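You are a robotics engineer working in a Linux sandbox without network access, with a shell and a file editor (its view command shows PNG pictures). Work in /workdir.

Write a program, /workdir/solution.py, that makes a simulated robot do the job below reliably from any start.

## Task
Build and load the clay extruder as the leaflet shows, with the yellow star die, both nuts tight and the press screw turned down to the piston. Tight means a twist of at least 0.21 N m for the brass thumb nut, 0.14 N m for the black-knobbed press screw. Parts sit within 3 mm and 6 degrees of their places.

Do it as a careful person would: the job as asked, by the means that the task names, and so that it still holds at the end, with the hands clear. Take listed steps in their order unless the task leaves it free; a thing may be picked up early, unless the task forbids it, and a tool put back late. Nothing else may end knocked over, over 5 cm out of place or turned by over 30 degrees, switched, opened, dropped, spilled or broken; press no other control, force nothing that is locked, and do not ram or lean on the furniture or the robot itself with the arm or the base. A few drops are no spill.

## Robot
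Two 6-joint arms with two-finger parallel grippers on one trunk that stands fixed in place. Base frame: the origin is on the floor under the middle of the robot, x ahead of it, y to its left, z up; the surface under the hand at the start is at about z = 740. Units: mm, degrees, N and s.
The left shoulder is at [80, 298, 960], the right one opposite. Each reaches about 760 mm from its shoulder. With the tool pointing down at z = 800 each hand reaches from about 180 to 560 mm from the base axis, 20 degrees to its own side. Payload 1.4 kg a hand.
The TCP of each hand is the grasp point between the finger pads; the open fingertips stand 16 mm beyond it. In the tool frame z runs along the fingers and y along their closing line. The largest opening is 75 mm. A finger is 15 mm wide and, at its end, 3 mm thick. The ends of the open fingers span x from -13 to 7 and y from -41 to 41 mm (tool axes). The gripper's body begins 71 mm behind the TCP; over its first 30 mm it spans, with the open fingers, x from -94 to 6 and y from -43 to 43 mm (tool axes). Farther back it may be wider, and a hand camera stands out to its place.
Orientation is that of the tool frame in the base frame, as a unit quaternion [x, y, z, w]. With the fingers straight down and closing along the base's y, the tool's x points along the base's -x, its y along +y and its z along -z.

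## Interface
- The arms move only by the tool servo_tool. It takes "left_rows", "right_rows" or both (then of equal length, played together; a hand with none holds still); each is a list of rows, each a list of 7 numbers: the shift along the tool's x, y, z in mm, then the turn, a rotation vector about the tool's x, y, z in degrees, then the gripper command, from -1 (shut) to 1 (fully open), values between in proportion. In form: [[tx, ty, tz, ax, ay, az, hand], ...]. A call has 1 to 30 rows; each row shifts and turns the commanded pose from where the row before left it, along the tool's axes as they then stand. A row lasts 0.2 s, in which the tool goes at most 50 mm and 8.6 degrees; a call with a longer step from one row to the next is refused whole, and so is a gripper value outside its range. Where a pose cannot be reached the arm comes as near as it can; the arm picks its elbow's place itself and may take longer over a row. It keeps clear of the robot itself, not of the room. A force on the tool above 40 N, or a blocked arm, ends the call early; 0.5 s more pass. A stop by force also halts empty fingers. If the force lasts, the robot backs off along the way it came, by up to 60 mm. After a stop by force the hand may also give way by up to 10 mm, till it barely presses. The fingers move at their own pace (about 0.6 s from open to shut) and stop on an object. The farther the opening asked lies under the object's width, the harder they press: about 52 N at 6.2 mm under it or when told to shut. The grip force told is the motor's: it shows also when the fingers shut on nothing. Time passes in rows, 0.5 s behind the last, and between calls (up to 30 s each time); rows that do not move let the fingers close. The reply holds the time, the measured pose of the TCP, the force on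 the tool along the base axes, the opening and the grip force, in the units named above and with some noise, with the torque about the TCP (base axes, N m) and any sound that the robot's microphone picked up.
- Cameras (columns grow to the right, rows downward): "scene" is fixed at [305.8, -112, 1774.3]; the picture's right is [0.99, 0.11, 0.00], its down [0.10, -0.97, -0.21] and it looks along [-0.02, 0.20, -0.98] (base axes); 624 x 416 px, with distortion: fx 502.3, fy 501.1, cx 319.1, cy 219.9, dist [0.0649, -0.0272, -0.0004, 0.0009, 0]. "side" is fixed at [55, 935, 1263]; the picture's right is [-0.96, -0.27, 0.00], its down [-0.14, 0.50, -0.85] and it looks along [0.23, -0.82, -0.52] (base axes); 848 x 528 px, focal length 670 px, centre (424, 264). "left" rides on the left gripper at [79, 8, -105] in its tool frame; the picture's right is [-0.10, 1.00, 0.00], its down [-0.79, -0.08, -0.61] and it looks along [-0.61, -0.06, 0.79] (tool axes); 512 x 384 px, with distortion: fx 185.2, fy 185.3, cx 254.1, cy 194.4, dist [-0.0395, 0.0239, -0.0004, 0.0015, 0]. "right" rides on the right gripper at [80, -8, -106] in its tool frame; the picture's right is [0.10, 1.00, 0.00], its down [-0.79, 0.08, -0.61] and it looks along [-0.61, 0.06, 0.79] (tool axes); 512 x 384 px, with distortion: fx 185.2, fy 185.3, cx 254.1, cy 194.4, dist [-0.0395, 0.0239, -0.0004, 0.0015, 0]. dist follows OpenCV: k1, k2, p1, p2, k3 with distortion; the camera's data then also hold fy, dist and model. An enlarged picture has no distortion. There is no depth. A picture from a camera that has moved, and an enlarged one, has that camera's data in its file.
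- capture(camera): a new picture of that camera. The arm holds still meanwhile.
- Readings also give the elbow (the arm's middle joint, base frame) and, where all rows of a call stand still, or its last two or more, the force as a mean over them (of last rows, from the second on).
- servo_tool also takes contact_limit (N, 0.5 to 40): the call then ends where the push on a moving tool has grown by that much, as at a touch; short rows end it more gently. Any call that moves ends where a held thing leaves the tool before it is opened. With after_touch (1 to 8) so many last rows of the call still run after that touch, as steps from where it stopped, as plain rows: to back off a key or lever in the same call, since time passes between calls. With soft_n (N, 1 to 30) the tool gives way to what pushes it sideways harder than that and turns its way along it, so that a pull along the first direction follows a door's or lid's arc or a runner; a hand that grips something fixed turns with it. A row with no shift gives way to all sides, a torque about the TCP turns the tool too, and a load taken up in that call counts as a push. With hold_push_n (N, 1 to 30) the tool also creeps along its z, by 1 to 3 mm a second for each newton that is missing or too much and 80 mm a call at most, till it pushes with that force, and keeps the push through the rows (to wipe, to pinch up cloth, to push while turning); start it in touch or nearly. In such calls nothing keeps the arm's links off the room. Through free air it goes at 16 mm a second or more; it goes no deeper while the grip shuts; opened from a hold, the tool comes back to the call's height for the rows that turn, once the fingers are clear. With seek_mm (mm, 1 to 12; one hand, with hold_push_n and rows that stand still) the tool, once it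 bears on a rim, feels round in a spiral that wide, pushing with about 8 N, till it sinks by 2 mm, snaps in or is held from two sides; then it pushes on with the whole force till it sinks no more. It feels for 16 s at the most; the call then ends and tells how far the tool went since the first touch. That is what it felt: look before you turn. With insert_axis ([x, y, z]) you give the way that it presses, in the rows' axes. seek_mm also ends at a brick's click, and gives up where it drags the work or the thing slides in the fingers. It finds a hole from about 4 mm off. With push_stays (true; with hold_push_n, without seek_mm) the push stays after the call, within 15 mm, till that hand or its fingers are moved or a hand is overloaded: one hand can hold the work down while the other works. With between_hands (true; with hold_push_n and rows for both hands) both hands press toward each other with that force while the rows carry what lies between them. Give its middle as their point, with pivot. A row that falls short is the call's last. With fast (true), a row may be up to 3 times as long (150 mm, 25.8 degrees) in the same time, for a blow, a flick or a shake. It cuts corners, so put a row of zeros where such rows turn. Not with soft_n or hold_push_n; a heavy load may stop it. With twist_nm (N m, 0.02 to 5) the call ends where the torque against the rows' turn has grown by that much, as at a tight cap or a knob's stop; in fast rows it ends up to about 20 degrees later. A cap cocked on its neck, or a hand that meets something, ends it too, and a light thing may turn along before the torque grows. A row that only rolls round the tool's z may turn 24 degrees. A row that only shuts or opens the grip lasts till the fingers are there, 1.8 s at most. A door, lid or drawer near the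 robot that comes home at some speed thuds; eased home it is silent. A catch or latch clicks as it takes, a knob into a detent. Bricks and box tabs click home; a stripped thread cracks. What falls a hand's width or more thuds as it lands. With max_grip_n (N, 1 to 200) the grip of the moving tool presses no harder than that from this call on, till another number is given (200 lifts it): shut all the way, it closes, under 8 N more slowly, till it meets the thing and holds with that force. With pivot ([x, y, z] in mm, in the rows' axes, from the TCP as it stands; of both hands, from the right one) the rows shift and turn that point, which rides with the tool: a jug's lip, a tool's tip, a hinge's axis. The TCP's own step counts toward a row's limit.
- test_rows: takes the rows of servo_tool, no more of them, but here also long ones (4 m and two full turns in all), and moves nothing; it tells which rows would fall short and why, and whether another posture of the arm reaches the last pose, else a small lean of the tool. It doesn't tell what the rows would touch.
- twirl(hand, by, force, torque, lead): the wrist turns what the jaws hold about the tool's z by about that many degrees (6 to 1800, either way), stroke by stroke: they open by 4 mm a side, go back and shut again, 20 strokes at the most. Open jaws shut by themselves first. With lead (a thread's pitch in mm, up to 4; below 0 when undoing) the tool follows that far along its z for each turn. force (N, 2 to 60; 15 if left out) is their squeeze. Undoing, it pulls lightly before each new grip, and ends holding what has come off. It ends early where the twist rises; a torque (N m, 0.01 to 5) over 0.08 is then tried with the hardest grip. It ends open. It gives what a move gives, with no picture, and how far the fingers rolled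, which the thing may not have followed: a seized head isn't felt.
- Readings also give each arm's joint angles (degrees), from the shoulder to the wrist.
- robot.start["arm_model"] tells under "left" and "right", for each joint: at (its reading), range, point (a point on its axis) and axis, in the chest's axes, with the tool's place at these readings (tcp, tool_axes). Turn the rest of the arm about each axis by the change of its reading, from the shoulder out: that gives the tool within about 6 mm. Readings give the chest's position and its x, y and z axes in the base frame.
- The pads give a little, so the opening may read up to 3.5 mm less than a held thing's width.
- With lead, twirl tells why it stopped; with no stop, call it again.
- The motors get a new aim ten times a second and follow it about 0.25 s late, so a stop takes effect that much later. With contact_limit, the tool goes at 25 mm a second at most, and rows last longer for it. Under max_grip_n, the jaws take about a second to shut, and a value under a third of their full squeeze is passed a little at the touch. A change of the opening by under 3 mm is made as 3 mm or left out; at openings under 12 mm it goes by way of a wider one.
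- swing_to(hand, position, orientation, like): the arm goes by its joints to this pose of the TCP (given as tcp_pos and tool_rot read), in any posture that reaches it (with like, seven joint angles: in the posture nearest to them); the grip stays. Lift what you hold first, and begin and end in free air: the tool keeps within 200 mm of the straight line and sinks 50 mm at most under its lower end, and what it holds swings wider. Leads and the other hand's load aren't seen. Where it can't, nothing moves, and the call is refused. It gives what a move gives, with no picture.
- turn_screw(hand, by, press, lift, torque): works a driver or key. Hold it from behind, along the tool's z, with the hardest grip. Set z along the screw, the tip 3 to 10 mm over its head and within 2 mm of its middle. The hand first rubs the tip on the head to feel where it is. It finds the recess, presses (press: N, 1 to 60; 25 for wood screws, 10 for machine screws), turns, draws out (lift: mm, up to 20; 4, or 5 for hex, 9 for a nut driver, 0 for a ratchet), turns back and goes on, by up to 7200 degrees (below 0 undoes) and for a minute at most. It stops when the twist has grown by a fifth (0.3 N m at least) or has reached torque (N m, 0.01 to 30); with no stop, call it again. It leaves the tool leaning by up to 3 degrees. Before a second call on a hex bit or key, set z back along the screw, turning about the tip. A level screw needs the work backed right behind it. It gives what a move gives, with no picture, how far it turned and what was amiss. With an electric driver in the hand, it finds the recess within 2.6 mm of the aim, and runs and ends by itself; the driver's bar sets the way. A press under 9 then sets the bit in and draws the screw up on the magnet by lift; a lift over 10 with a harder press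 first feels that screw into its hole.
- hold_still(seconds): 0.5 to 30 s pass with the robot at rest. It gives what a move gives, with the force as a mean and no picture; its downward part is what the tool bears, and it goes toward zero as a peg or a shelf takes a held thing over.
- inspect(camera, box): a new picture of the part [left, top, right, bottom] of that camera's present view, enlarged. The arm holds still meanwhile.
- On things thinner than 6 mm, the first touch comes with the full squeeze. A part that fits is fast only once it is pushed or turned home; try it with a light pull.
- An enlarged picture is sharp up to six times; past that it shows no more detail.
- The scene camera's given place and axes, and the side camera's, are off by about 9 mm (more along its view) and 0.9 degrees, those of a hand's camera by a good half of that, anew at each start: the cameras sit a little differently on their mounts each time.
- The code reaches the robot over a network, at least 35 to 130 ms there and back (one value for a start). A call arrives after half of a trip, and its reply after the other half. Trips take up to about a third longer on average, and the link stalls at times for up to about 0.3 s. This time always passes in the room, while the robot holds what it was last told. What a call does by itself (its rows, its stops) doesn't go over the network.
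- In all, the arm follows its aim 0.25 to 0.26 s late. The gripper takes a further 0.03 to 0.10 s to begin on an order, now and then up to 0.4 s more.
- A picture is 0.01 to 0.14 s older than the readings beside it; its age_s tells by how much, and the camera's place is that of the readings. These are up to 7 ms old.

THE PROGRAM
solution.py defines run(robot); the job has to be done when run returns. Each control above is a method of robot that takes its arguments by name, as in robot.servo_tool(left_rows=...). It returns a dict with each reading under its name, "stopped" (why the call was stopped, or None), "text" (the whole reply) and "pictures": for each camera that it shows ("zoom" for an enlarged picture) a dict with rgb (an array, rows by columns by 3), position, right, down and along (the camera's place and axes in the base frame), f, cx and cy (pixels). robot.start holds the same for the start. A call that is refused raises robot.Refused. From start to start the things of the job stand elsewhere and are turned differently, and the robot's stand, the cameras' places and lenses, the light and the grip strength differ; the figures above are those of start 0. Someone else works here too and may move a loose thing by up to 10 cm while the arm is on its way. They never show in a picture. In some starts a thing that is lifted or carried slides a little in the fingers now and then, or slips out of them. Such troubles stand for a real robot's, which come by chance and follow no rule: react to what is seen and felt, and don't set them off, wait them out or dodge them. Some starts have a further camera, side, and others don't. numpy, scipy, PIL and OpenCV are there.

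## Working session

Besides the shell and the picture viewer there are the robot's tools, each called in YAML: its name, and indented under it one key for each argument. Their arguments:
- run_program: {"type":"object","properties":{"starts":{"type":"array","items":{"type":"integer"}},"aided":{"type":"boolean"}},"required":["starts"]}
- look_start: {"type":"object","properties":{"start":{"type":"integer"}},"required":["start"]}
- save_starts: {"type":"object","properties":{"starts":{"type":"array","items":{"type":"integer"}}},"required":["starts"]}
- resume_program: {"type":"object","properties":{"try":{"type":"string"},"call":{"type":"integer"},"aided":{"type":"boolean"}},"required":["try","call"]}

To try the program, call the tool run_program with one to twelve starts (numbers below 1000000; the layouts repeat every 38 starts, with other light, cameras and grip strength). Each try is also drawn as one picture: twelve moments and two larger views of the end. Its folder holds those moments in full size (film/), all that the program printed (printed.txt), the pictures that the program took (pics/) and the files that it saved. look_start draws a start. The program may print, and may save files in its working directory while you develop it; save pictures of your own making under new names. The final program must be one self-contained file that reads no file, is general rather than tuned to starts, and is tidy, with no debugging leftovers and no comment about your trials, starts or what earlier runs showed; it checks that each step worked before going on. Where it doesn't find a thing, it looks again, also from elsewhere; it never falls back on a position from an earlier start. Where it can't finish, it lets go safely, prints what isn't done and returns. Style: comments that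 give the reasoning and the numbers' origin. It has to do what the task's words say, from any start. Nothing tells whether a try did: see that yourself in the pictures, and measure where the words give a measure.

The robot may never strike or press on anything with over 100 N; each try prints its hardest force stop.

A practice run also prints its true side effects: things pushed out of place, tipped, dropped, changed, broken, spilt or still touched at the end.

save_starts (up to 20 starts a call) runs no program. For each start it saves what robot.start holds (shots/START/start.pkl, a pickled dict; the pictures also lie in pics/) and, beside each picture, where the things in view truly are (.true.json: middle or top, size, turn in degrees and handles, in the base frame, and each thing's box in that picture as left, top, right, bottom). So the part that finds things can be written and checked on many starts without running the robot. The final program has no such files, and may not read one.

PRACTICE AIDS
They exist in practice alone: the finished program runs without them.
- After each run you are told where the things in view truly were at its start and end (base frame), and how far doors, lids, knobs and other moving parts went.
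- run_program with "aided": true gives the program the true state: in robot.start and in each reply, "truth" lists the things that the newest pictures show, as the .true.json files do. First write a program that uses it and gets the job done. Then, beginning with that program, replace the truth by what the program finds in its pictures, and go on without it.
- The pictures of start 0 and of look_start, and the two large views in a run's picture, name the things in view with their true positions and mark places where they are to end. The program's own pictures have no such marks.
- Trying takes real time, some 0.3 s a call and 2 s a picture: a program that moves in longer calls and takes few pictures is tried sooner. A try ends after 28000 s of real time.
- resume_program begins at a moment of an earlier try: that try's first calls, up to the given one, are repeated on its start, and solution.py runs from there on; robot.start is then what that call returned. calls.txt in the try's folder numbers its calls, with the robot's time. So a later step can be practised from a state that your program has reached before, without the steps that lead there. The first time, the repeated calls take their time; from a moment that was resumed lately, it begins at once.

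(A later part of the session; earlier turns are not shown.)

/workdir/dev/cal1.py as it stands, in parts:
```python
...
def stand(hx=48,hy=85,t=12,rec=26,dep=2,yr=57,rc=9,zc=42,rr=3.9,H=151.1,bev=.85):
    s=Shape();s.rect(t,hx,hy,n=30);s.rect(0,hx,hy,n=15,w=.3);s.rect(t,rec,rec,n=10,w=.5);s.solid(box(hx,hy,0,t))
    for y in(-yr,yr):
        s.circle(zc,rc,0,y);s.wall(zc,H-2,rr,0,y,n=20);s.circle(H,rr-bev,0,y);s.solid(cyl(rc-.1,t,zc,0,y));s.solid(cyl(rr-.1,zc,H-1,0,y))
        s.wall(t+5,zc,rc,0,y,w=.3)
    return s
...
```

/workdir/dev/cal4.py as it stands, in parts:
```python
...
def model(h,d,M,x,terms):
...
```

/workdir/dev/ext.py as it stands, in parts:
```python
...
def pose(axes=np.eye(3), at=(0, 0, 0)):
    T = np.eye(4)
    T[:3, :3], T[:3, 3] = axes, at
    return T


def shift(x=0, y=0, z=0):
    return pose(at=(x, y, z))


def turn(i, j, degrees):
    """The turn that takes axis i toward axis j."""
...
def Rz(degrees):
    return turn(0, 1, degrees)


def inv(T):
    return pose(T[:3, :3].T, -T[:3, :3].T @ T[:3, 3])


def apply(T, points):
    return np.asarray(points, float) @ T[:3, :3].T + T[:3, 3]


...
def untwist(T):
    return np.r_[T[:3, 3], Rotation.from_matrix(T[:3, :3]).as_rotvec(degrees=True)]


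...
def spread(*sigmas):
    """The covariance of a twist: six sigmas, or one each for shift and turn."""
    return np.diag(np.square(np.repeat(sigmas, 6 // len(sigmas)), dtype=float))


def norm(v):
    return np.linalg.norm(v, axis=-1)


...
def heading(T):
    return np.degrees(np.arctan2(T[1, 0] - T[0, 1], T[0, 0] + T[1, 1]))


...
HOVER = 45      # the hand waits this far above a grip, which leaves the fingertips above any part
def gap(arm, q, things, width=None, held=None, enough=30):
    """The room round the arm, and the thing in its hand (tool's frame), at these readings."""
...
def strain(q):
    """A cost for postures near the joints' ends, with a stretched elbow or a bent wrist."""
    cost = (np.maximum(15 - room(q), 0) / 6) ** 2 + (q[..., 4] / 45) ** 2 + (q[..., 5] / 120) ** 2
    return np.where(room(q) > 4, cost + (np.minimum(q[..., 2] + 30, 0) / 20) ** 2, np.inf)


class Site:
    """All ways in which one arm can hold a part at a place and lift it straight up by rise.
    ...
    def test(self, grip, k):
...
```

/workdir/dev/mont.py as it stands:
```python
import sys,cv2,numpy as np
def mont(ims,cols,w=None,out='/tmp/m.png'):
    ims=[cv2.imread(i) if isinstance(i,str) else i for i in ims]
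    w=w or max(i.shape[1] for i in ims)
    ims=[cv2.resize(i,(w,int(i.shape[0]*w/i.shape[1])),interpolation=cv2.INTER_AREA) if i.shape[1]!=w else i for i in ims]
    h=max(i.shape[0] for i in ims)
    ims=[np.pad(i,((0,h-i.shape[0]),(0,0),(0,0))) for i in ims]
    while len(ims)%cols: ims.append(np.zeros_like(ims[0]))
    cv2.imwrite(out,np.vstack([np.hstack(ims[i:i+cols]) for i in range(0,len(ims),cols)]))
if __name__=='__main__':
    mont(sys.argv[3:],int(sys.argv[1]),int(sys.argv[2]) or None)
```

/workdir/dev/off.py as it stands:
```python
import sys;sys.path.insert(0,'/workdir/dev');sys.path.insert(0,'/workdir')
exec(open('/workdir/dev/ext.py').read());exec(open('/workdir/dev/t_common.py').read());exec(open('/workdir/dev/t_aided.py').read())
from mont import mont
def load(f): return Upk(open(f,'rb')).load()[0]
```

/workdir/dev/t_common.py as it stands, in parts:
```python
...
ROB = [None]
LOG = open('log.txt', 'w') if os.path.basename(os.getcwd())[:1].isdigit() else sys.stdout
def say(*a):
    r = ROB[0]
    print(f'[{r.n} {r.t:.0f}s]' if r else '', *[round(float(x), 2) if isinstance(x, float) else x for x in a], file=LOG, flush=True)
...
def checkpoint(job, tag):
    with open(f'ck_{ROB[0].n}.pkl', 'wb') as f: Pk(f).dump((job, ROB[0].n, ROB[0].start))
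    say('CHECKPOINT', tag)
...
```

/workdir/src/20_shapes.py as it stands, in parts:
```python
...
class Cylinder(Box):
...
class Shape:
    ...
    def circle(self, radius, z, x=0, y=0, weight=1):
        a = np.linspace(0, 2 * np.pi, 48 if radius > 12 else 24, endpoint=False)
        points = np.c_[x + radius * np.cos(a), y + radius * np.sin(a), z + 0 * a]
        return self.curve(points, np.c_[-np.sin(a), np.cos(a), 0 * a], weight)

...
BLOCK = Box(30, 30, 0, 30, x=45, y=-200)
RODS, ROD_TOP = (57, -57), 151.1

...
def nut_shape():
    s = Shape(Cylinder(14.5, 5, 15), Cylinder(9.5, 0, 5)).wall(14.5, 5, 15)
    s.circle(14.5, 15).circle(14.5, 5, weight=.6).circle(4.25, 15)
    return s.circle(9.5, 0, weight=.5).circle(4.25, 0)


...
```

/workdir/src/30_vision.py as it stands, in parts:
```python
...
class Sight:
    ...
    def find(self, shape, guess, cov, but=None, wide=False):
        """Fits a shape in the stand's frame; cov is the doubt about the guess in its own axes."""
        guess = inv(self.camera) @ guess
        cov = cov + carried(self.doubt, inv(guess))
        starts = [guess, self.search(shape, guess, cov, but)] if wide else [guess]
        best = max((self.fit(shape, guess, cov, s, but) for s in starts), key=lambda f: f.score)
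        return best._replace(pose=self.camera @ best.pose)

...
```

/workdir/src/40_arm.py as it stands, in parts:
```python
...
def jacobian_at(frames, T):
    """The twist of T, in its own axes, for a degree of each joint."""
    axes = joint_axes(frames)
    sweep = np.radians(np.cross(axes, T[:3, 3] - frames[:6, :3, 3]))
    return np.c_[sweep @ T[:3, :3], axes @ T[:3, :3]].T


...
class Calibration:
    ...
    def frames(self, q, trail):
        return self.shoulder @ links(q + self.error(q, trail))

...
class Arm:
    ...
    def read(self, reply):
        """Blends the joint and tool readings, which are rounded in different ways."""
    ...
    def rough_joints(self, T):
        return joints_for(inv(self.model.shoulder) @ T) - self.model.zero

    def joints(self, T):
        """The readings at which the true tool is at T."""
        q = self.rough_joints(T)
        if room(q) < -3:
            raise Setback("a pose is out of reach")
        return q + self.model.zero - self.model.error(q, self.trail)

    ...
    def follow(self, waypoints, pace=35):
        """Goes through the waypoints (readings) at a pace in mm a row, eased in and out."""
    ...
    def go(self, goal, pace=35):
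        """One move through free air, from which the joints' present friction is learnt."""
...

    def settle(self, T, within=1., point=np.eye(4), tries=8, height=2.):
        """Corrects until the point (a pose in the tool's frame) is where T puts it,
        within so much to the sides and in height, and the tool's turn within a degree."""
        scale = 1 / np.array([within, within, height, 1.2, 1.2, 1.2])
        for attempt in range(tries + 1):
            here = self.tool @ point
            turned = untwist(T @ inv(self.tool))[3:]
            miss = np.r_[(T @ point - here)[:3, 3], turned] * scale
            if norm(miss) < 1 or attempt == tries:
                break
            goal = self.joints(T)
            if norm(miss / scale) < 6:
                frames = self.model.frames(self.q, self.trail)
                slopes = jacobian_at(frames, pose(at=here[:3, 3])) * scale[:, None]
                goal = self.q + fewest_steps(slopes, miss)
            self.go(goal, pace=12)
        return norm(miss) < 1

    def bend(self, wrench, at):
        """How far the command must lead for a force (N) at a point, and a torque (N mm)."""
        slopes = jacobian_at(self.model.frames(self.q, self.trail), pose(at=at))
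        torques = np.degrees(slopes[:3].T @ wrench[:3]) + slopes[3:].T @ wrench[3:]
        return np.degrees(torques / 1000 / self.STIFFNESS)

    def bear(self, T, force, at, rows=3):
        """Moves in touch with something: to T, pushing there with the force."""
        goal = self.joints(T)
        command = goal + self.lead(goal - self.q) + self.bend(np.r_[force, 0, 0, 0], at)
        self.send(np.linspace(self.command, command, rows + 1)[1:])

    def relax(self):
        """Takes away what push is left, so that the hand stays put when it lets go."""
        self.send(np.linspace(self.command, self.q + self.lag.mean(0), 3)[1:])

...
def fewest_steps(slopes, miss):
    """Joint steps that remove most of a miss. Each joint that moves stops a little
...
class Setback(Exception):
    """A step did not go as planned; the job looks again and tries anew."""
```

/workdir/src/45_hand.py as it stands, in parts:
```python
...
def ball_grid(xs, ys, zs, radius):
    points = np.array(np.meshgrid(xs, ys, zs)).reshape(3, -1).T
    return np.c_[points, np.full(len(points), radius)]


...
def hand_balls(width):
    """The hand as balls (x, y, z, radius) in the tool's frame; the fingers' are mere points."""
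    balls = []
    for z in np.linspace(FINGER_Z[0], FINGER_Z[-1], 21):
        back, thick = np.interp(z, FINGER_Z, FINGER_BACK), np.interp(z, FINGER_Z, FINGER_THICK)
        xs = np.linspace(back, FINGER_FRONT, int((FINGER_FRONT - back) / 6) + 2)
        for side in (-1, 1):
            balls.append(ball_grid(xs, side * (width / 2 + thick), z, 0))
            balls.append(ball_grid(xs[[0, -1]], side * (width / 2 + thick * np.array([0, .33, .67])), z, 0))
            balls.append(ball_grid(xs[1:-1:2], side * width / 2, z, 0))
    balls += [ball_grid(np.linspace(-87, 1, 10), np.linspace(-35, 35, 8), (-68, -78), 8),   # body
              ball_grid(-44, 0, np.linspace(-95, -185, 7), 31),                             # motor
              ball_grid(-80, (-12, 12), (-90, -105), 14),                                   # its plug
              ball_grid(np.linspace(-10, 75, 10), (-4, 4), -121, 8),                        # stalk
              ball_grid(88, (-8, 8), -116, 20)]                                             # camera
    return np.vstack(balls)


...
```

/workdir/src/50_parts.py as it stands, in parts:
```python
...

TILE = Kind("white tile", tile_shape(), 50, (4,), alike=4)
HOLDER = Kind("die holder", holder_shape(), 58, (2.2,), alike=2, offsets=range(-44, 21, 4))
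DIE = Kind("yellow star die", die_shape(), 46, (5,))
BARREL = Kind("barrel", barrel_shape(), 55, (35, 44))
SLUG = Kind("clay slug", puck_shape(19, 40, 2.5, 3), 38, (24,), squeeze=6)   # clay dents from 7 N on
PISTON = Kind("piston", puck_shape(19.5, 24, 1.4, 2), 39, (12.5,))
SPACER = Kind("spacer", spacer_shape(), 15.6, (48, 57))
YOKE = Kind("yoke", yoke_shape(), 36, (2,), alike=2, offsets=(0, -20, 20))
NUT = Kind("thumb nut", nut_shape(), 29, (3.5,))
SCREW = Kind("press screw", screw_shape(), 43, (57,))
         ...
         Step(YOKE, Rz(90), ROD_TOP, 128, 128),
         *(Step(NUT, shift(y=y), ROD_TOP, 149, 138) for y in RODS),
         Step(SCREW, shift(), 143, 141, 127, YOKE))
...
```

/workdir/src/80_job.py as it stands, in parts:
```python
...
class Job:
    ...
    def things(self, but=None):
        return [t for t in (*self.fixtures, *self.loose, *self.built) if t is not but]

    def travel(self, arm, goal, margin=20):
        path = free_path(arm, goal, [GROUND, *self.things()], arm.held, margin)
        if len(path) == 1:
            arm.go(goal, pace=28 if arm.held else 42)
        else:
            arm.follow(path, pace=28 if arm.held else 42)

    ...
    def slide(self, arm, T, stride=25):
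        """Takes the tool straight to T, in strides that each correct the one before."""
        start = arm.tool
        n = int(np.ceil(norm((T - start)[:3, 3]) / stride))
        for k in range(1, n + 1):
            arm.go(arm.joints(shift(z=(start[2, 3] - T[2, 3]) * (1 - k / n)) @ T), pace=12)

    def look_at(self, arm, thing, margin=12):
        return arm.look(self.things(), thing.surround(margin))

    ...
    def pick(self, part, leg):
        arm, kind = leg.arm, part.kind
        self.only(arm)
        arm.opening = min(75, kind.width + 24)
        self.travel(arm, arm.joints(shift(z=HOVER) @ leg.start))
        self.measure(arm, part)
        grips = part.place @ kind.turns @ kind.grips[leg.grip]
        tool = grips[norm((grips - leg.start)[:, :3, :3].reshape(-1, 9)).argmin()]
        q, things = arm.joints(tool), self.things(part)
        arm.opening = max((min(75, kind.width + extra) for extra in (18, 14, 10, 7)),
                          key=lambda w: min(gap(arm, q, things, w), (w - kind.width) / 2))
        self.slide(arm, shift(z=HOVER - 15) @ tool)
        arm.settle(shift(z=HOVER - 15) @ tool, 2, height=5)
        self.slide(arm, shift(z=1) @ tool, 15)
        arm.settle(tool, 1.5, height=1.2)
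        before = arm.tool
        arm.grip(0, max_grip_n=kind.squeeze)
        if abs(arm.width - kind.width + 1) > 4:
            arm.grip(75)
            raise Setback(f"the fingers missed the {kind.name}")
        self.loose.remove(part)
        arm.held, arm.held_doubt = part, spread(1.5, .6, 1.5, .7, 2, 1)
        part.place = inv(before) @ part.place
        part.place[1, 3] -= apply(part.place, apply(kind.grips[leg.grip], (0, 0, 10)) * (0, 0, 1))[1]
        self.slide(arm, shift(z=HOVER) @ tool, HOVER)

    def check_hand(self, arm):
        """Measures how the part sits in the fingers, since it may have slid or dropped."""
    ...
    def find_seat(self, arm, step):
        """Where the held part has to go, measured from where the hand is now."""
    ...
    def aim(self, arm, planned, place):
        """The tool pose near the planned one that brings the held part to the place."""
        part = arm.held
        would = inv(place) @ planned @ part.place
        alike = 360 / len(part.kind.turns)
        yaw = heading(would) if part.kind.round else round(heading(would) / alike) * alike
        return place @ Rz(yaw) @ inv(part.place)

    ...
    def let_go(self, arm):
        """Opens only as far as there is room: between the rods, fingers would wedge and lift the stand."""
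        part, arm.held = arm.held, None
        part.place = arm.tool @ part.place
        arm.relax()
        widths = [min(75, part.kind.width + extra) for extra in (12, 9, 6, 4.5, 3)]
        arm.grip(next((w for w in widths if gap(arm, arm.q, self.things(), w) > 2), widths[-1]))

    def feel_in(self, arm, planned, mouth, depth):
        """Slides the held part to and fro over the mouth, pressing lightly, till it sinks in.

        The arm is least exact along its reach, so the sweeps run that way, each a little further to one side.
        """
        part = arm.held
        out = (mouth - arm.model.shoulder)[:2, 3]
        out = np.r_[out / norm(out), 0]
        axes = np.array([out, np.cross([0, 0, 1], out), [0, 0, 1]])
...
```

```bash
cd /workdir; sed -n '/CHECKPOINT cal/,$p' runs/017_start5/log.txt | cut -c1-150 | grep -v -e "lower" -e CHECKP -e "TRUTH" | sed 's/  */ /g'
```

```text
[64 78s] ROUTE white tile left 5.2 [ -5. 0. 20.75 0. -30. 0. ] None 0.07
[66 80s] measure white tile [-0.3 -0.59 1.99] 0.07
[76 95s] hand 49.0 [ 0.52 0.52 0.21 0.06 -0.71 -0.03] foot [0.27 0.5 0.28]
[78 95s] seat [ 0.69 1.17 0.49 0.01 -0.11 0.13] off [0. 0.]
[91 109s] hand 49.0 [ 0.05 0.06 -0.08 -0.18 -0.02 -0.1 ] foot [ 0.04 0.11 -0.08]
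[93 109s] seat [ 0.15 0.67 0.74 0.06 -0.11 -0.06] off [0. 0.]
[96 112s] hover True [-0.22 0.17 5.78]
[97 114s] press [-1 0 -1] 0 foot [-1.97 -0.13 0.98] turn [-0.04 0.04 0.07] [-3.1 1.7 4.9]
[98 115s] press [ 2.5 0. -1. ] 0.8 foot [5.11 1.19 1.11] turn [ 0.08 0.43 -0.11] [ 1.1 -1.2 0.9]
[99 117s] press [-2.5 0.8 -1. ] 0.6 foot [2.85 0.74 0.99] turn [ 0.48 1.29 -0.08] [ 3.4 -1. 1.4]
[100 118s] press [-2.5 0.8 -1. ] 1.0 foot [1.43 0.74 0.85] turn [0.29 0.84 0.01] [-2.7 0.9 3. ]
[101 119s] press [-2.5 0.8 -1. ] 1.4 foot [-0.04 0.87 0.84] turn [0.03 0.52 0.1 ] [-1. -0.7 3.7]
[102 120s] press [-2.5 0.8 -1. ] 1.8 foot [-0.15 0.77 1.05] turn [0.05 0.52 0.21] [ 1.6 -0.4 2.1]
[103 122s] press [ 2.5 0.8 -1. ] 2.0 foot [5.48 0.97 0.54] turn [ 0.44 0.71 -0.15] [-4.7 2.7 2.6]
[104 124s] press [-2.5 -0.8 -1. ] 1.8 foot [ 1.45 -0.26 1.15] turn [0.46 1.04 0.14] [ 4.3 -1.8 2.7]
[105 125s] press [-2.5 -0.8 -1. ] 2.2 foot [-0.61 -0.98 -1.72] turn [-0.01 0.44 -0.01] [1.6 0.5 1.2]
[110 130s] placed white tile 52.9 0.79 [-0.59 0.78 9.98 -0.14 -0.45 0.17]
[114 136s] ROUTE die holder left 10.42 [ 5.91 0. 18.49 0. -37.5 0. ] None 0.45
[116 140s] measure die holder [ 0.92 0.7 -0.09] 0.05
[126 156s] hand 57.6 [-0.73 0.46 0.39 0.15 -0.38 -0.04] foot [-0.81 0.41 0.5 ]
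[128 156s] seat [0.02 1.16 0.06 0.08 0.06 0.01] off [0. 0.]
[132 161s] hover False [-3.45 -0.34 0.86]
[133 162s] press [-1 0 -1] 0 foot [-3.61 0.98 -0.23] turn [-0.52 -0.67 -0.04] [ 5.6 -1.5 2.5]
[134 164s] press [ 2.5 0. -1. ] 0.8 foot [ 0.58 -0.61 -4.21] turn [-0.28 -0.83 -0.06] [-5.2 2.3 -2.8]
[144 177s] placed die holder 69.8 0.68 [ 0.04 -0.8 41.95 -0.29 -0. 89.99]
[147 181s] ROUTE yellow star die left 7.65 [ -7.93 0. 19.57 0. -52.5 0. ] None 0.13
[149 186s] measure yellow star die [ 1.57 -0.09 -0.61] 0.71
[159 200s] hand 45.0 [-0.72 0.39 0.46 -0.03 2.43 0.06] foot [ 0.06 0.41 -0.03]
[161 200s] seat [-0.38 -0.07 -0.8 -0.06 -0.01 -0.18] off [0.02 0.57]
[175 215s] hand 45.0 [-0.49 0.22 0.34 -0.02 -1.7 0.05] foot [-1.05 0.24 0.66]
[177 215s] seat [-0.38 -1.05 -0.41 0.02 -0.18 -0.25] off [0.01 0.6 ]
[181 220s] hover False [-3.53 -0.07 3.59]
[182 221s] press [-1 0 -1] 0 foot [-3.02 -0.46 -0.5 ] turn [-0.02 -0.24 0.09] [-0.4 0.8 3.6]
[183 223s] press [ 2.5 0. -1. ] 0.8 foot [ 1.06 -0.22 -2.6 ] turn [ 0.02 -0.22 -0. ] [-0.8 0.6 0.8]
[188 227s] placed yellow star die 51.8 0.61 [-0.74 0.77 49.94 -0.8 -0.75 45.46]
[191 232s] ROUTE barrel left 1.54 [ -6.09 0. 51.29 0. -37.5 0. ] None 0.05
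[193 235s] measure barrel [ 1.8 0.13 -0.3 ] 0.15
[203 250s] hand 54.4 [-0.45 0.41 -0.49 0.01 0.08 -0.02] foot [-0.39 0.39 -0.52]
[205 250s] seat [-0.55 -0.16 0.83 0.2 -0.22 -0.01] off [-1.02 0.29]
[215 261s] hand 54.4 [ 0.01 0.03 -0. 0.01 0.02 -0.02] foot [ 0.03 0.01 -0.01]
[217 261s] seat [-0.15 0.74 0.07 0.15 -0.19 0.07] off [-0.33 0.27]
[218 262s] hover True [-0.89 0.03 5.79]
[219 264s] press [-1 0 -1] 0 foot [-0.59 -0.29 -1.61] turn [ 0.22 0.46 -0.08] [ 0.7 -0.9 1.2]
[220 265s] press [ 2.5 0. -1. ] 0.8 foot [-0.45 0.14 -8.73] turn [-0.31 -0.68 -0.06] [-3. 1.4 -0.8]
[225 270s] placed barrel 67.3 0.74 [ 1.36 -0.17 53.87 0.07 0.41 89.95]
[227 274s] ROUTE clay slug left 4.26 [ -5. 0. 40.75 0. -30. 0. ] None 0.15
[229 277s] measure clay slug [0.71 0.66 0.41] 0.07
[239 295s] hand 37.4 [ 0.59 0.44 -0.92 -0.1 0.4 0.08] foot [ 0.86 0.53 -1.02]
[241 295s] seat [-0.66 -1.68 0.31 -0.03 -0.07 -0.33] off [-0.04 -1.04]
[246 300s] hand 37.4 [ 0.12 -0. -0.15 -0.01 0.13 0.02] foot [ 0.2 0.01 -0.18]
[248 300s] seat [-0.51 0.06 0.02 0.01 0.08 -0.2 ] off [ 0.03 -1.05]
[252 304s] hover False [-0.58 -2. 3.34]
[253 306s] press [-1 0 -1] 0 foot [-4.53 0.02 -7.05] turn [-0.64 -0.86 0. ] [-1. -0.7 0.3]
[258 311s] placed clay slug 49.7 0.25 [-0.57 0.16 63.6 -0.08 0.4 15.17]
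[259 313s] ROUTE piston left 4.94 [ -5. 0. 29.25 0. -30. 0. ] None 0.14
[261 317s] measure piston [ 1.37 -0.12 0.59] 0.17
[271 334s] hand 37.4 [-0.24 0.49 -0.12 0.01 0.31 -0.02] foot [-0.09 0.47 -0.18]
[273 334s] seat [-0.8 -1.49 0.28 -0.09 0.1 -0.33] off [-1.58 -0.5 ]
[278 339s] hand 37.4 [ 0.17 0.04 -0.25 -0. 0. -0. ] foot [ 0.17 0.04 -0.25]
[280 339s] seat [ 0.12 0.07 0.09 -0.01 0.09 -0.15] off [-1.47 -0.53]
[282 342s] hover True [-0.94 -0.28 4.01]
[283 344s] press [-1 0 -1] 0 foot [-3.78 -0.29 0.15] turn [-0.47 -0.28 -0.16] [-4.1 0.7 2.6]
[284 345s] press [ 2.5 0. -1. ] 0.8 foot [ 0.06 0.21 -10.6 ] turn [-0.77 -1. -0.01] [-4.3 0.8 -0.4]
[289 350s] placed piston 50.8 0.57 [ -0.77 -0.11 103.45 0.07 -0.04 134.98]
[290 351s] ROUTE spacer left 1.86 [ -5. 0. 64.75 0. -30. 0. ] None 0.12
[292 354s] measure spacer [ 0.75 -0.45 0.79] 0.11
[300 367s] hand 15.1 [-0.64 0.4 -0.83 0.1 0.74 -0.13] foot [ 0.12 0.23 -1.19]
[302 367s] seat [-0.54 -0.02 -0.22 -0.02 0.12 -0.24] off [0. 0.]
[305 370s] hover True [-1.04 -0.71 3.99]
[306 372s] press [-1 0 -1] 0 foot [-4.08 -0.51 0.69] turn [ 0.11 -0.43 -0.03] [0. 0. 1.6]
[307 374s] press [ 2.5 0. -1. ] 0.8 foot [ -1.14 -1.48 -19.43] turn [-0.51 -1.94 0.05] [-5. 2.3 -2.1]
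[315 383s] placed spacer 28.1 0.75 [ 1.16 57.62 55.55 -0.13 0.26 -104.74]
[318 388s] ROUTE spacer left 2.35 [ -6.09 0. 64.29 0. -37.5 0. ] None 0.07
[320 390s] measure spacer [-0.26 -0.13 1.41] 0.16
[329 404s] hand 15.1 [-1.48 0.57 0.16 -0.11 -0.76 0.17] foot [-2.21 0.79 0.62]
[331 404s] seat [ 0. 0.55 0.38 -0.1 0.11 -0.08] off [0. 0.]
[335 409s] hover False [-0.94 1.22 6.75]
[336 411s] press [-1 0 -1] 0 foot [ -1.55 -1.52 -10.7 ] turn [-0.35 -0.64 0.11] [-0.5 1.1 -1.1]
[346 423s] placed spacer 27.4 0.59 [ 0.17 -57.03 55.03 -0.06 -0.26 -119.93]
[349 427s] ROUTE yoke right 0.58 [-0. 0. 17.7 0. -0. 0. ] [ -80. -260. 0. 0. 0. 135.] 0.31
[352 439s] measure yoke [-0.27 1.35 0.69] 0.05
[362 455s] hand 35.6 [ 0.62 -0.21 -0.11 0.02 -0.08 -0.03] foot [ 0.6 -0.22 -0.11]
[369 464s] ROUTE yoke left 4.39 [-27.07 0. 17.56 0. -45. 0. ] None 0.02
[373 476s] measure yoke [ 0.21 -1.24 -0.43] 0.05
[390 500s] hand 35.3 [-0.31 0.55 0.23 0.04 -1.67 0.13] foot [-1.27 0.51 -0.01]
[392 500s] seat [ 1.13 1.72 0.16 -0.08 -0.03 0.22] off [0. 0.]
[396 504s] hover False [-2.19 1.37 -0.35]
[397 506s] press [-1 0 -1] 0 foot [-3.66 0.68 -0.5 ] turn [-0.34 -0.65 -0.23] [-3.4 1.5 0.3]
[398 507s] press [ 2.5 0. -1. ] 0.8 foot [-0.92 1.11 -0.53] turn [-0.33 -0.8 -0.28] [-4.7 1.6 0.5]
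[399 508s] press [ 2.5 0. -1. ] 1.2 foot [ 0.54 1.65 -0.63] turn [-0.29 -0.51 -0.33] [0.2 1.6 2.6]
[400 510s] press [ 2.5 0. -1. ] 1.6 foot [ 0.65 2.08 -0.68] turn [-0.36 -0.39 -0.42] [0.2 1.9 0.9]
[401 511s] press [ 2.5 0. -1. ] 2.0 foot [ 2.88 -0.08 -0.44] turn [-0.27 0.12 -0.08] [1.4 1. 3.9]
[402 512s] press [-2.5 0.8 -1. ] 1.8 foot [-0.36 -1.01 -0.1 ] turn [-0.16 0.53 0.12] [ 8.2 -0.2 2.2]
[403 514s] press [-2.5 0.8 -1. ] 2.2 foot [-2.12 0.46 0.06] turn [0.03 0.15 0.06] [ 4.1 -1.5 3. ]
[404 515s] press [ 2.5 0.8 -1. ] 2.0 foot [ 2.73 4.4 -0.56] turn [-0.12 0.02 -0.57] [-8.9 0.6 -0.8]
[405 517s] press [-2.5 -0.8 -1. ] 1.8 foot [-0.07 1.8 -0.63] turn [-0.16 0.66 -0.12] [3.2 0.3 0.2]
[406 518s] press [-2.5 -0.8 -1. ] 2.2 foot [-3.84 -0.01 -0.61] turn [-0.17 0.05 -0.07] [2.5 1. 1.9]
[407 519s] press [ 2.5 -0.8 -1. ] 2.0 foot [ 0.43 -3.24 -17.04] turn [-0.59 -1.77 0.09] [-2.8 0.6 -1.1]
[413 525s] placed yoke 48.2 0.71 [ 0.34 -1.81 134.14 0.24 0.38 89.91]
[414 526s] ROUTE thumb nut right 2.76 [ -7.07 0. 19.06 0. -45. 0. ] None 0.01
[417 537s] measure thumb nut [-0.18 -0.2 0.95] 0.07
[427 551s] hand 28.8 [-1.22 -0.22 -0.17 -0.09 0.02 0.2 ] foot [-1.22 -0.16 -0.18]
[429 551s] seat [ 1.22 0.63 1.42 -0.02 -0.12 0.04] off [0. 0.]
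[435 556s] hand 28.8 [-0.03 -0.01 0.05 0.03 -0.07 -0.06] foot [-0.06 -0.03 0.06]
[437 556s] seat [ 0.7 0.18 0.1 -0.11 0. 0.07] off [0. 0.]
[441 560s] hover False [-2.15 -0.71 3.91]
[442 562s] press [-1 0 -1] 0 foot [-1.71 0.3 0.87] turn [-0.08 0.14 -0.09] [2.1 1.7 4.1]
[443 563s] press [ 2.5 0. -1. ] 0.8 foot [ 0.83 1.12 -4.15] turn [ 0.32 -0.39 -0.08] [-5.8 -6.2 -0.9]
```

```bash
cd /workdir && for s in 0 2 4; do echo == $s; sed -n '/CHECKPOINT cal/,$p' runs/017_start$s/log.txt | cut -c1-200 | grep -v -e "lower" -e CHECKP -e "TRUTH" -e File -e '~~' | sed 's/  */ /g' | tail -$([ $s = 4 ] && echo 22 || echo 14); done
```

```text
== 0
[124 145s] placed white tile 52.1 0.8 [-1. 1.2 11.31 -0.08 -0.56 -0.46]
[128 151s] ROUTE die holder left 3.68 [ -1. 0. 18.95 0. -30. 0. ] None 0.62
[130 156s] measure die holder [0.55 1.47 0.52] 0.26
[139 171s] hand 57.7 [-1.05 0.03 0.2 0.16 -0.52 -0.06] foot [-1.21 -0.02 0.27]
[141 171s] seat [ 1.16 -0.27 0.05 -0.18 -0.14 -0.05] off [0. 0.]
[145 175s] hover False [-1.34 0.69 2.22]
[146 177s] press [-1 0 -1] 0 foot [-2.13 -0.74 0.08] turn [-0.11 -0.16 -0.36] [ 2.7 -1. 1.6]
[147 178s] press [ 2.5 0. -1. ] 0.8 foot [ 0.05 -1.8 -8.28] turn [-0.41 -1.21 -0.04] [-2.9 0.5 -2.9]
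[157 192s] placed die holder 69.7 0.76 [ 0.16 0.24 42.01 -0.02 0.13 90.21]
[160 197s] Traceback (most recent call last):
 leg, place = job.route(part, step)
 raise Setback(f"no grip takes the {kind.name} to its place")
<run_path>.Setback: no grip takes the yellow star die to its place

== 2
[224 279s] press [-1 0 -1] 0 foot [-4.18 -0.1 -0.32] turn [-0.23 -0.63 0.02] [ 2. -0.3 2.1]
[225 281s] press [ 2.5 0. -1. ] 0.8 foot [ 1.29 0.06 -5.97] turn [-0.01 -0.32 0.05] [-2.1 1.1 -1.3]
[231 286s] placed barrel 67.2 0.71 [ 0.42 0.91 53.56 -0.03 0.36 -164.74]
[234 290s] ROUTE clay slug left 3.83 [ -2.59 0. 40.8 0. -15. 0. ] None 0.34
[236 295s] measure clay slug [2.19 2.1 1.84] 0.18
[243 306s] Traceback (most recent call last):
 job.pick(part, leg)
 self.slide(arm, shift(z=HOVER) @ tool, HOVER)
 arm.go(arm.joints(shift(z=(start[2, 3] - T[2, 3]) * (1 - k / n)) @ T), pace=12)
 self.follow([goal], pace)
 self.send(np.transpose([np.interp(at, done, column) for column in fine.T]))
 raise Setback(f"the {self.name} arm was stopped: {reply['stopped']}")
<run_path>.Setback: the left arm was stopped: stopped in row 5 (left hand): the held thing left the tool; the commanded pose is now the measured one

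== 4
[74 92s] hand 48.8 [-0.21 0.2 0.54 0.25 1.63 -0.14] foot [0.39 0.1 0.48]
[76 92s] seat [-0.86 -0.13 -0.02 -0.03 0.04 -0.17] off [0. 0.]
[91 108s] hand 48.8 [ 0.02 -0.01 -0.06 -0.11 -0.13 0.12] foot [-0.03 0.04 -0.05]
[93 108s] seat [ 0.45 -0.32 0.23 -0.02 -0.15 -0.19] off [0. 0.]
[97 111s] hover True [-0.7 0.03 5.77]
[98 113s] press [-1 0 -1] 0 foot [-3.12 0.45 1.77] turn [-0.12 -0.23 -0.1 ] [ 0.5 -1.7 7.3]
[99 114s] press [ 2.5 0. -1. ] 0.8 foot [-0.16 -0.05 -1.45] turn [-0.31 -0.53 -0.01] [-3.7 2.7 2.5]
[105 120s] placed white tile 52.8 0.72 [-0.25 -0.41 11.11 -0.02 0.03 -0.28]
[109 126s] ROUTE die holder left 4.05 [ -1. 0. 18.95 0. -30. 0. ] None 0.42
[111 132s] measure die holder [ 0.09 0.1 -0.32] 0.05
[122 151s] hand 57.4 [-1.06 0.15 0.34 0.18 -0.32 -0.2 ] foot [-1.16 0.06 0.39]
[124 151s] seat [-0.47 -1.15 0.62 -0.07 -0.08 -0.08] off [0. 0.]
[128 155s] hover False [-1.88 0.55 2.02]
[129 156s] press [-1 0 -1] 0 foot [-2.86 0.01 -0.85] turn [-0.12 -0.51 0.07] [0.9 0.2 3.5]
[130 158s] press [ 2.5 0. -1. ] 0.8 foot [ 0.11 -0.25 -8.95] turn [-0.57 -1.02 0.14] [-1.8 1.5 -3.7]
[136 175s] Traceback (most recent call last):
 if place is None: job.insert(leg, step); break
 arm.bear(at(z), (0, 0, -1 if step.seat == z else 0), at(z)[:3, 3], int(abs(foot()[2] - z) / 5) + 2)
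 self.send(np.linspace(self.command, command, rows + 1)[1:])
 raise Setback(f"the {self.name} arm was stopped: {reply['stopped']}")
<run_path>.Setback: the left arm was stopped: stopped in row 19 (left hand): the force on the tool passed its limit at 40 N (the readings are from after the stop); the commanded pose is now the measur
```

```bash
cd /workdir && grep -h -e lower -e ROUTE runs/017_start5/log.txt | cut -c1-100 | sed 's/  */ /g' | sed -n '3,9p;18,42p'; grep lower runs/017_start4/log.txt | sed 's/  */ /g'; ls runs/017_start0/ck*; cat > /tmp/a.py <<'E'
exec(open('/workdir/dev/off.py').read())
job=load('runs/017_start0/ck_160.pkl')
part=[p for p in job.loose if p.kind is DIE][0]; print(untwist(part.place))
for t in job.fixtures+job.built: print(untwist(t.place), t.shape.low,t.shape.high)
th=job.things(part)
for arm in job.arms:
    for name,s in (('start',Site(arm,DIE,part.place,HOVER,th)),('end',Site(arm,DIE,job.stand.place@shift(z=50),115,th,True))):
        for g,k in zip(*np.where(np.isfinite(s.costs))): s.test(g,k)
        print(arm.name,name,s.costs.min(1)[8:25])
E
python3 /tmp/a.py
```

```text
[114 136s] ROUTE die holder left 10.42 [ 5.91 0. 18.49 0. -37.5 0. ] None 0.45
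[135 166s] lower 129.41 [ -0.7 0.42 122.44] [ 5. -2.5 -1.3]
[136 167s] lower 111.93 [ -1.58 1. 107.75] [ 5.3 -1.6 -2.4]
[137 168s] lower 94.45 [-1.02 0.72 94.03] [ 4.4 -1.6 -1.6]
[138 170s] lower 76.97 [-1.29 -0.44 81.92] [ 2.9 -0.8 -0.9]
[139 172s] lower 59.48 [-1.34 0.54 58.56] [ 0.7 -0.6 -1.6]
[140 173s] lower 42.0 [-0.67 -0.06 41.73] [ 0.3 -1.3 3.4]
[290 351s] ROUTE spacer left 1.86 [ -5. 0. 64.75 0. -30. 0. ] None 0.12
[308 375s] lower 112.25 [ -0.05 0.67 111.71] [ 4.3 -2. -0.1]
[309 377s] lower 92.83 [ 0.33 -0.23 92.64] [ 1.5 -0.3 0.8]
[310 378s] lower 73.42 [-0.38 -1.04 70.01] [ 0.2 0.1 -0.1]
[311 380s] lower 54.0 [ 0.72 0.08 55.02] [0.4 0.5 4.3]
[318 388s] ROUTE spacer left 2.35 [ -6.09 0. 64.29 0. -37.5 0. ] None 0.07
[337 412s] lower 123.12 [ -1.37 0.53 125.09] [-0.7 -0.9 -0.4]
[338 414s] lower 105.84 [ -1.28 0.69 102.67] [-0.2 0.6 -0.7]
[339 415s] lower 88.56 [-1.75 0.12 87.49] [ 0.5 -0.7 -0.5]
[340 417s] lower 71.28 [-0.86 0.16 71.01] [0.3 0.3 0.1]
[341 418s] lower 54.0 [-0.29 -0.29 54.78] [ 0.8 -0.1 3.4]
[349 427s] ROUTE yoke right 0.58 [-0. 0. 17.7 0. -0. 0. ] [ -80. -260. 0. 0. 0. 135
[369 464s] ROUTE yoke left 4.39 [-27.07 0. 17.56 0. -45. 0. ] None 0.02
[408 520s] lower 128.0 [ -1.72 -0.02 134.8 ] [ 4.3 -1. 2.2]
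[414 526s] ROUTE thumb nut right 2.76 [ -7.07 0. 19.06 0. -45. 0. ] None 0.01
[444 564s] lower 149.0 [ 0.94 0.36 146.61] [6.2 6. 1.4]
[100 115s] lower 10.0 [-0.83 -0.96 11.04] [ 4.7 -1.8 1.5]
[131 159s] lower 125.45 [ -0.83 -0.58 134.51] [ 2.2 -1.3 1.8]
[132 161s] lower 108.76 [ -0.11 -0.8 133.63] [-1.5 2.2 11.9]
[133 164s] lower 92.07 [ -0.74 0.28 133.5 ] [-2.2 4.1 20.1]
[134 167s] lower 75.38 [ -0.72 0.07 133.45] [-4.4 7.2 23.7]
[135 171s] lower 58.69 [ -0.64 0.43 129.27] [-6.1 10.5 29.4]
runs/017_start0/ck_128.pkl
runs/017_start0/ck_160.pkl
runs/017_start0/ck_64.pkl
[  94.    27.    -0.5   -0.    -0.  -162. ]
[0. 0. 0. 0. 0. 0.] [  15. -230.    0.] [  75. -170.   30.]
[-386.88 -125.46 -752.      0.      0.     -0.64] [ -81. -435.  790.] [161. 435. 862.]
[-145. -155.    0.    0.    0.    0.] [-23. -23.   0.] [23. 23. 13.]
[-145.    5.    0.    0.    0.    0.] [-23. -23.   0.] [23. 23. 13.]
[ 1.16 -0.27  0.05 -0.18 -0.14 -0.05] [-48. -85.   0.] [ 48.  85. 151.]
[ 0.48  0.25 10.04 -0.19 -0.44 -0.23] [-24.3 -24.3   0.8] [24.3 24.3 11.5]
[-0.12 -1.44 42.05 -0.35  0.36 89.93] [-72. -29.   0.] [72. 29. 12.]
left start [ inf  inf  inf 0.84 0.66 0.54 0.3  0.16 0.08 0.04 0.05 0.07 0.11 1.29 1.64 2.05  inf]
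left end [inf inf inf inf inf inf inf inf inf inf inf inf inf inf inf inf 5.2]
right start [ inf  inf  inf  inf  inf  inf  inf  inf  inf  inf  inf  inf  inf 2.55 1.91  inf  inf]
right end [ inf  inf  inf  inf  inf  inf  inf  inf  inf  inf  inf  inf  inf  inf  inf  inf 5.81]
```

```bash
cd /workdir && python3 dev/mont.py 3 512 runs/017_start2/fits/0236*slug.jpg $(ls runs/017_start2/film/* | tail -1) runs/017_start5/fits/0413*yoke.jpg  runs/017_start5/fits/0149*die.jpg runs/017_start5/fits/0188*die.jpg runs/017_start5/fits/0435*nut.jpg; ls runs/017_start2/film/
```

```text
00_0s.png
01_15s.png
02_43s.png
03_64s.png
04_82s.png
05_100s.png
06_126s.png
07_155s.png
08_182s.png
09_217s.png
10_270s.png
11_306s.png
```

View /tmp/m.png

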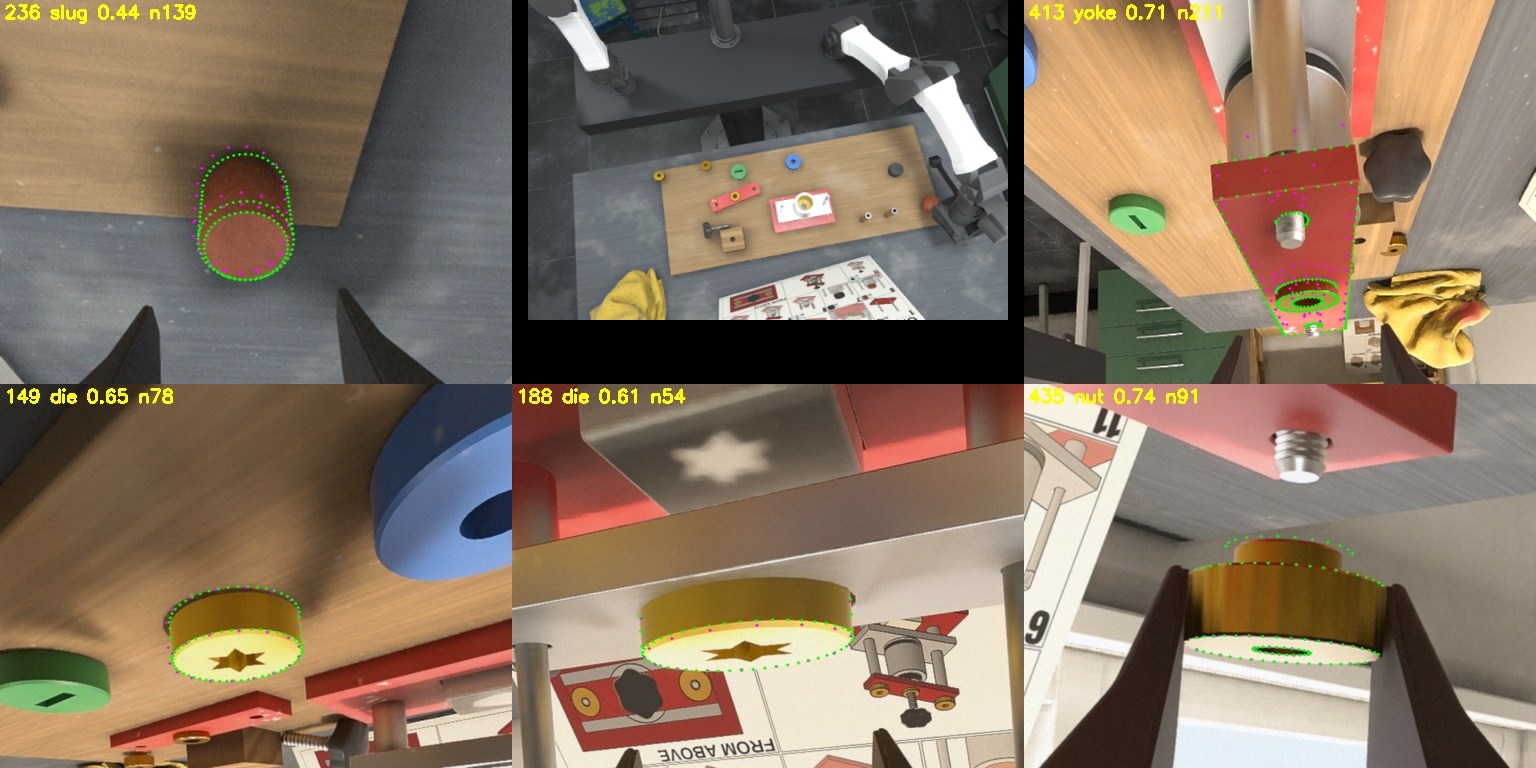

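```bash
cd /workdir && cat > dev/ed.py <<'E'
def sub(f,a,b,n=1):
    s=open(f).read(); assert a in s,(f,a); open(f,'w').write(s.replace(a,b,n))
def between(f,a,b,new):
    s=open(f).read(); i=s.index(a); j=s.index(b,i) if b else len(s); open(f,'w').write(s[:i]+new+s[j:])
E
python3 - <<'E'
exec(open('dev/ed.py').read())
sub('src/20_shapes.py',"RODS, ROD_TOP = (57, -57), 151.1","RODS, ROD_TOP, ROD_NECK = (57, -57), 151.1, 134.3     # a rod is thinner above its neck")
sub('src/20_shapes.py',"Cylinder(9.5, 0, 5)","Cylinder(8, 0, 5)")
sub('src/20_shapes.py',"s.circle(9.5, 0, weight=.5)","s.circle(8, 0, weight=.5)")
sub('src/45_hand.py',"ball_grid(88, (-8, 8), -116, 20)]","ball_grid(88, (-8, 8), -116, 28)]")
f='src/50_parts.py'
sub(f,"46, (5,))","46, (6.2,))"); sub(f,"39, (12.5,))","39, (13.5,))"); sub(f,"29, (3.5,))","29, (5,))"); sub(f,"50, (4,)","50, (4.5,)")
sub(f,"ROD_TOP, 149, 138)","ROD_TOP, 146.5, 138)")
sub(f,"squeeze=6)","squeeze=200)")
f='src/40_arm.py'
between(f,"    def settle(self","    def bend(",'''    def axes_at(self, T):
        """Level axes at T, with x along the arm's reach, in which direction it is least exact."""
        way = (T - self.model.shoulder)[:2, 3]
        return shift(*T[:3, 3]) @ Rz(np.degrees(np.arctan2(way[1], way[0])))

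    def settle(self, T, within, point=np.eye(4), tries=6):
        """Corrects until the point (a pose in the tool's frame) is where T puts it: within
        so much along the reach, across it and in height, and turned by less than a degree."""
        scale = 1 / np.r_[within, 1.5, 1.5, 1]
        for attempt in range(tries + 1):
            here = self.axes_at(self.tool @ point)
            miss = untwist(inv(here) @ T @ inv(self.tool) @ here) * scale
            if norm(miss) < 1 or attempt == tries:
                break
            goal = self.joints(T)
            if norm(miss / scale) < 6:
                slopes = jacobian_at(self.model.frames(self.q, self.trail), here)
                goal = self.q + fewest_steps(slopes * scale[:, None], miss)
            self.go(goal, pace=12)
        say('    settled', attempt, miss / scale)
        return norm(miss) < 1

''')
f='src/80_job.py'
sub(f,"arm.settle(shift(z=HOVER - 15) @ tool, 2, height=5)","arm.settle(shift(z=HOVER - 15) @ tool, (2.5, 2, 5))")
sub(f,"arm.settle(tool, 1.5, height=1.2)","arm.settle(tool, (2.5, 2, 1.3))")
between(f,"    def feel_in",None,'''    def feel_in(self, arm, planned, mouth, depth, reach=2.5):
        """Slides the held part to and fro over the mouth, pressing lightly, till it sinks in.

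        The sweeps run along the arm's reach, each a little further to one side.
        """
        part, axes = arm.held, arm.axes_at(mouth)

        def foot():
            return (inv(axes) @ arm.tool @ part.place)[:3, 3]

        def press(spot, drag, rows):
            way = np.r_[(spot - foot())[:2], 0]
            tool = self.aim(arm, planned, pose(mouth[:3, :3], apply(axes, spot)))
            arm.bear(tool, axes[:3, :3] @ (drag * way / norm(way) - (0, 0, 2.5)), mouth[:3, 3], rows)
            say('  press', np.array(spot), drag, 'foot', foot(), 'turn', untwist(tool @ inv(arm.tool))[3:], np.array(arm.reply['ft_force']))
            return foot()[2] < -.62 * depth

        if foot()[2] < -.62 * depth or press((0, 0, -1), 0, 5):
            return
        drag, end = .7, -reach * np.sign(foot()[0])
        for side in np.array((0, 1, 1, -1, -1, 2, 2, -2, -2, 0)) * reach / 3:
            for push in range(3):
                if press((end, side, -1), drag, 5 if push == 0 else 3):
                    return
                if foot()[0] / end > .6:
                    break
                drag = min(drag + .5, 3)
            drag, end = .7 * drag + .2, -end
        raise Setback(f"the {part.kind.name} does not go in")

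    def insert(self, leg, step):
        arm, part = leg.arm, leg.arm.held
        top = max(ROD_TOP + 14, step.release + 25)
        seat = self.stand.place @ step.spot

        def at(z):
            return self.aim(arm, leg.end, seat @ shift(z=z))

        def height():
            return (inv(seat) @ arm.tool @ part.place)[2, 3]

        def lower(z, force=0):
            for _ in range(12):
                before = height()
                to = max(z, before - 16)
                arm.bear(at(to), (0, 0, -force * (to == z)), seat[:3, 3], int(abs(before - to) / 4) + 2)
                say('  lower', to, (inv(seat) @ arm.tool @ part.place)[:3, 3], np.array(arm.reply['ft_force']))
                if height() > to + (6 if to > z else 2):
                    self.feel_in(arm, leg.end, seat @ shift(z=height()), 2, 1.5)
                elif to == z:
                    return
            raise Setback(f"the {part.kind.name} jams")

        self.travel(arm, arm.joints(at(top)))
        self.check_hand(arm)
        seat = self.find_seat(arm, step)
        if top > step.entry + 20:
            arm.settle(at(top), (2.5, 1.5, 5), part.place)
            self.slide(arm, at(step.entry + 12))
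            self.check_hand(arm)
            seat = self.find_seat(arm, step)
        arm.settle(at(step.entry + 6), (2.5, .7, 4), part.place)
        self.feel_in(arm, leg.end, seat @ shift(z=step.entry), min(step.entry - step.release, 4))
        if step.entry > ROD_NECK > step.release:
            self.feel_in(arm, leg.end, seat @ shift(z=ROD_NECK), 4, 1.5)
        lower(step.release, 1.5 * (step.seat == step.release))
        if part.kind in (NUT, SCREW):
            return self.thread(arm, step, seat)
        tool = arm.tool
        self.let_go(arm)
        self.built.append(part)
        part.place = shift(z=step.seat - (inv(seat) @ part.place)[2, 3]) @ part.place
        self.slide(arm, shift(z=25) @ tool)
        found = self.look_at(arm, part).find(part.shape, part.place, spread(1, 1, 1.5, 1, 1, 1), part, wide=True)
        say('placed', part.kind.name, arm.width, found.score, untwist(inv(self.stand.place) @ found.pose))
        self.slide(arm, shift(z=max(25, top - step.release - 10)) @ tool, 35)

    def arc(self, arm, grip, place, width):
        """The longest run of headings, clockwise in steps of 7.5, through which the grip can turn."""
        headings = np.arange(360, -360, -7.5)
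        q = arm.rough_joints(np.array([place @ Rz(a) @ grip for a in headings[:48]]))
        things = self.things()
        free = [strain(p) < 6 and gap(arm, p, things, width, enough=4) > 2.5 for p in q] * 2
        best = run = []
        for a, ok in zip(headings, free):
            run = run + [a] if ok else []
            best = max(best, run, key=len)
        return best

    def thread(self, arm, step, seat):
        part, kind = arm.held, step.kind
        z = (inv(seat) @ arm.tool @ part.place)[2, 3]
        grip = inv(part.place)
        here = heading(inv(seat) @ arm.tool @ part.place)
        arc = self.arc(arm, grip, seat @ shift(z=z - 4), kind.width + 12)
        arc = np.array(arc) + 360 * round((here - np.mean(arc)) / 360)
        say('ARC', here, arc[0], arc[-1], z)

        def swing(headings, z):
            arm.follow([arm.joints(seat @ shift(z=z) @ Rz(a) @ grip) for a in headings], pace=14)

        def tell(tag):
            T = inv(seat) @ arm.tool @ inv(grip)
            J = jacobian_at(arm.model.frames(arm.q, 0), pose(at=seat[:3, 3] + (0, 0, z + 10)))
            J[:3] = np.degrees(J[:3]) / 1000
            w = np.linalg.solve(J.T, np.radians(-arm.trail + arm.lag.mean(0) * -1) * arm.STIFFNESS)
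            say('   ', tag, T[:3, 3], round(heading(T), 1), 'w', arm.width, arm.reply['grasp_force'], 'F', np.array(arm.reply['ft_force']), 'T', np.array(arm.reply['ft_torque']), 'est', w)
            return T[2, 3], arm.reply['ft_torque'][2]

        arm.grip(0, max_grip_n=10)
        swing([a for a in arc[::-1] if a > here] or [arc[0]], z - 1); tell('back')
        total = tight = 0
        for stroke in range(40):
            z0 = tell('start')[0]
            for piece in np.array_split(arc[1:], 2):
                swing(piece, z - 1.5); z1, torque = tell('turn')
            total += arc[0] - arc[-1]
            arm.held = None
            arm.relax(); arm.grip(kind.width + 12)
            swing(arc[::-1][1:], z)
            part.place = seat @ shift(z=z)
            sight = self.look_at(arm, part)
            found = sight.find(part.shape, part.place, spread(.7, .7, 1.5, 1, 1, .1), wide=True)
            z = (inv(seat) @ found.pose)[2, 3]
            say('STROKE', stroke, total, 'dz', z1 - z0, 'seen', found.score, untwist(inv(seat) @ found.pose))
            tight += abs(torque) > .2
            if tight >= 2 or total > 3200: break
            arm.grip(0, max_grip_n=10)
        self.built.append(part)
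        checkpoint(self, 'threaded')
        self.slide(arm, shift(z=40) @ arm.tool)
''')
sub('dev/t_common.py',"LOG = open","LOG = open")
E
python3 - <<'E'
import json,glob
r=[]
for n in range(20):
    t=json.load(open(glob.glob(f'/workdir/shots/{n}/pics/*scene.true.json')[0])); t=t if isinstance(t,list) else t.get('things',t)
    s=[x['centre'] for x in t if 'spacer' in x['name']]
    r.append((n,round(s[0][0]-55),round(min(x[1] for x in s)-160)) if s else (n,))
print(r)
E
python3 build.py t_common.py t_aided.py t_exp3.py
```

```text
[(0, 383, 120), (1, 483, 20), (2, 483, 120), (3, 433, 70), (4, 433, 70), (5, 533, 70), (6, 533, 70), (7, 533, 70), (8, 433, 70), (9, 433, 120), (10, 433, -30), (11, 483, 70), (12, 433, 70), (13, 433, 20), (14, 533, 120), (15, 433, 20), (16, 533, 170), (17, 433, -30), (18, 433, 170), (19, 433, 120)]
```

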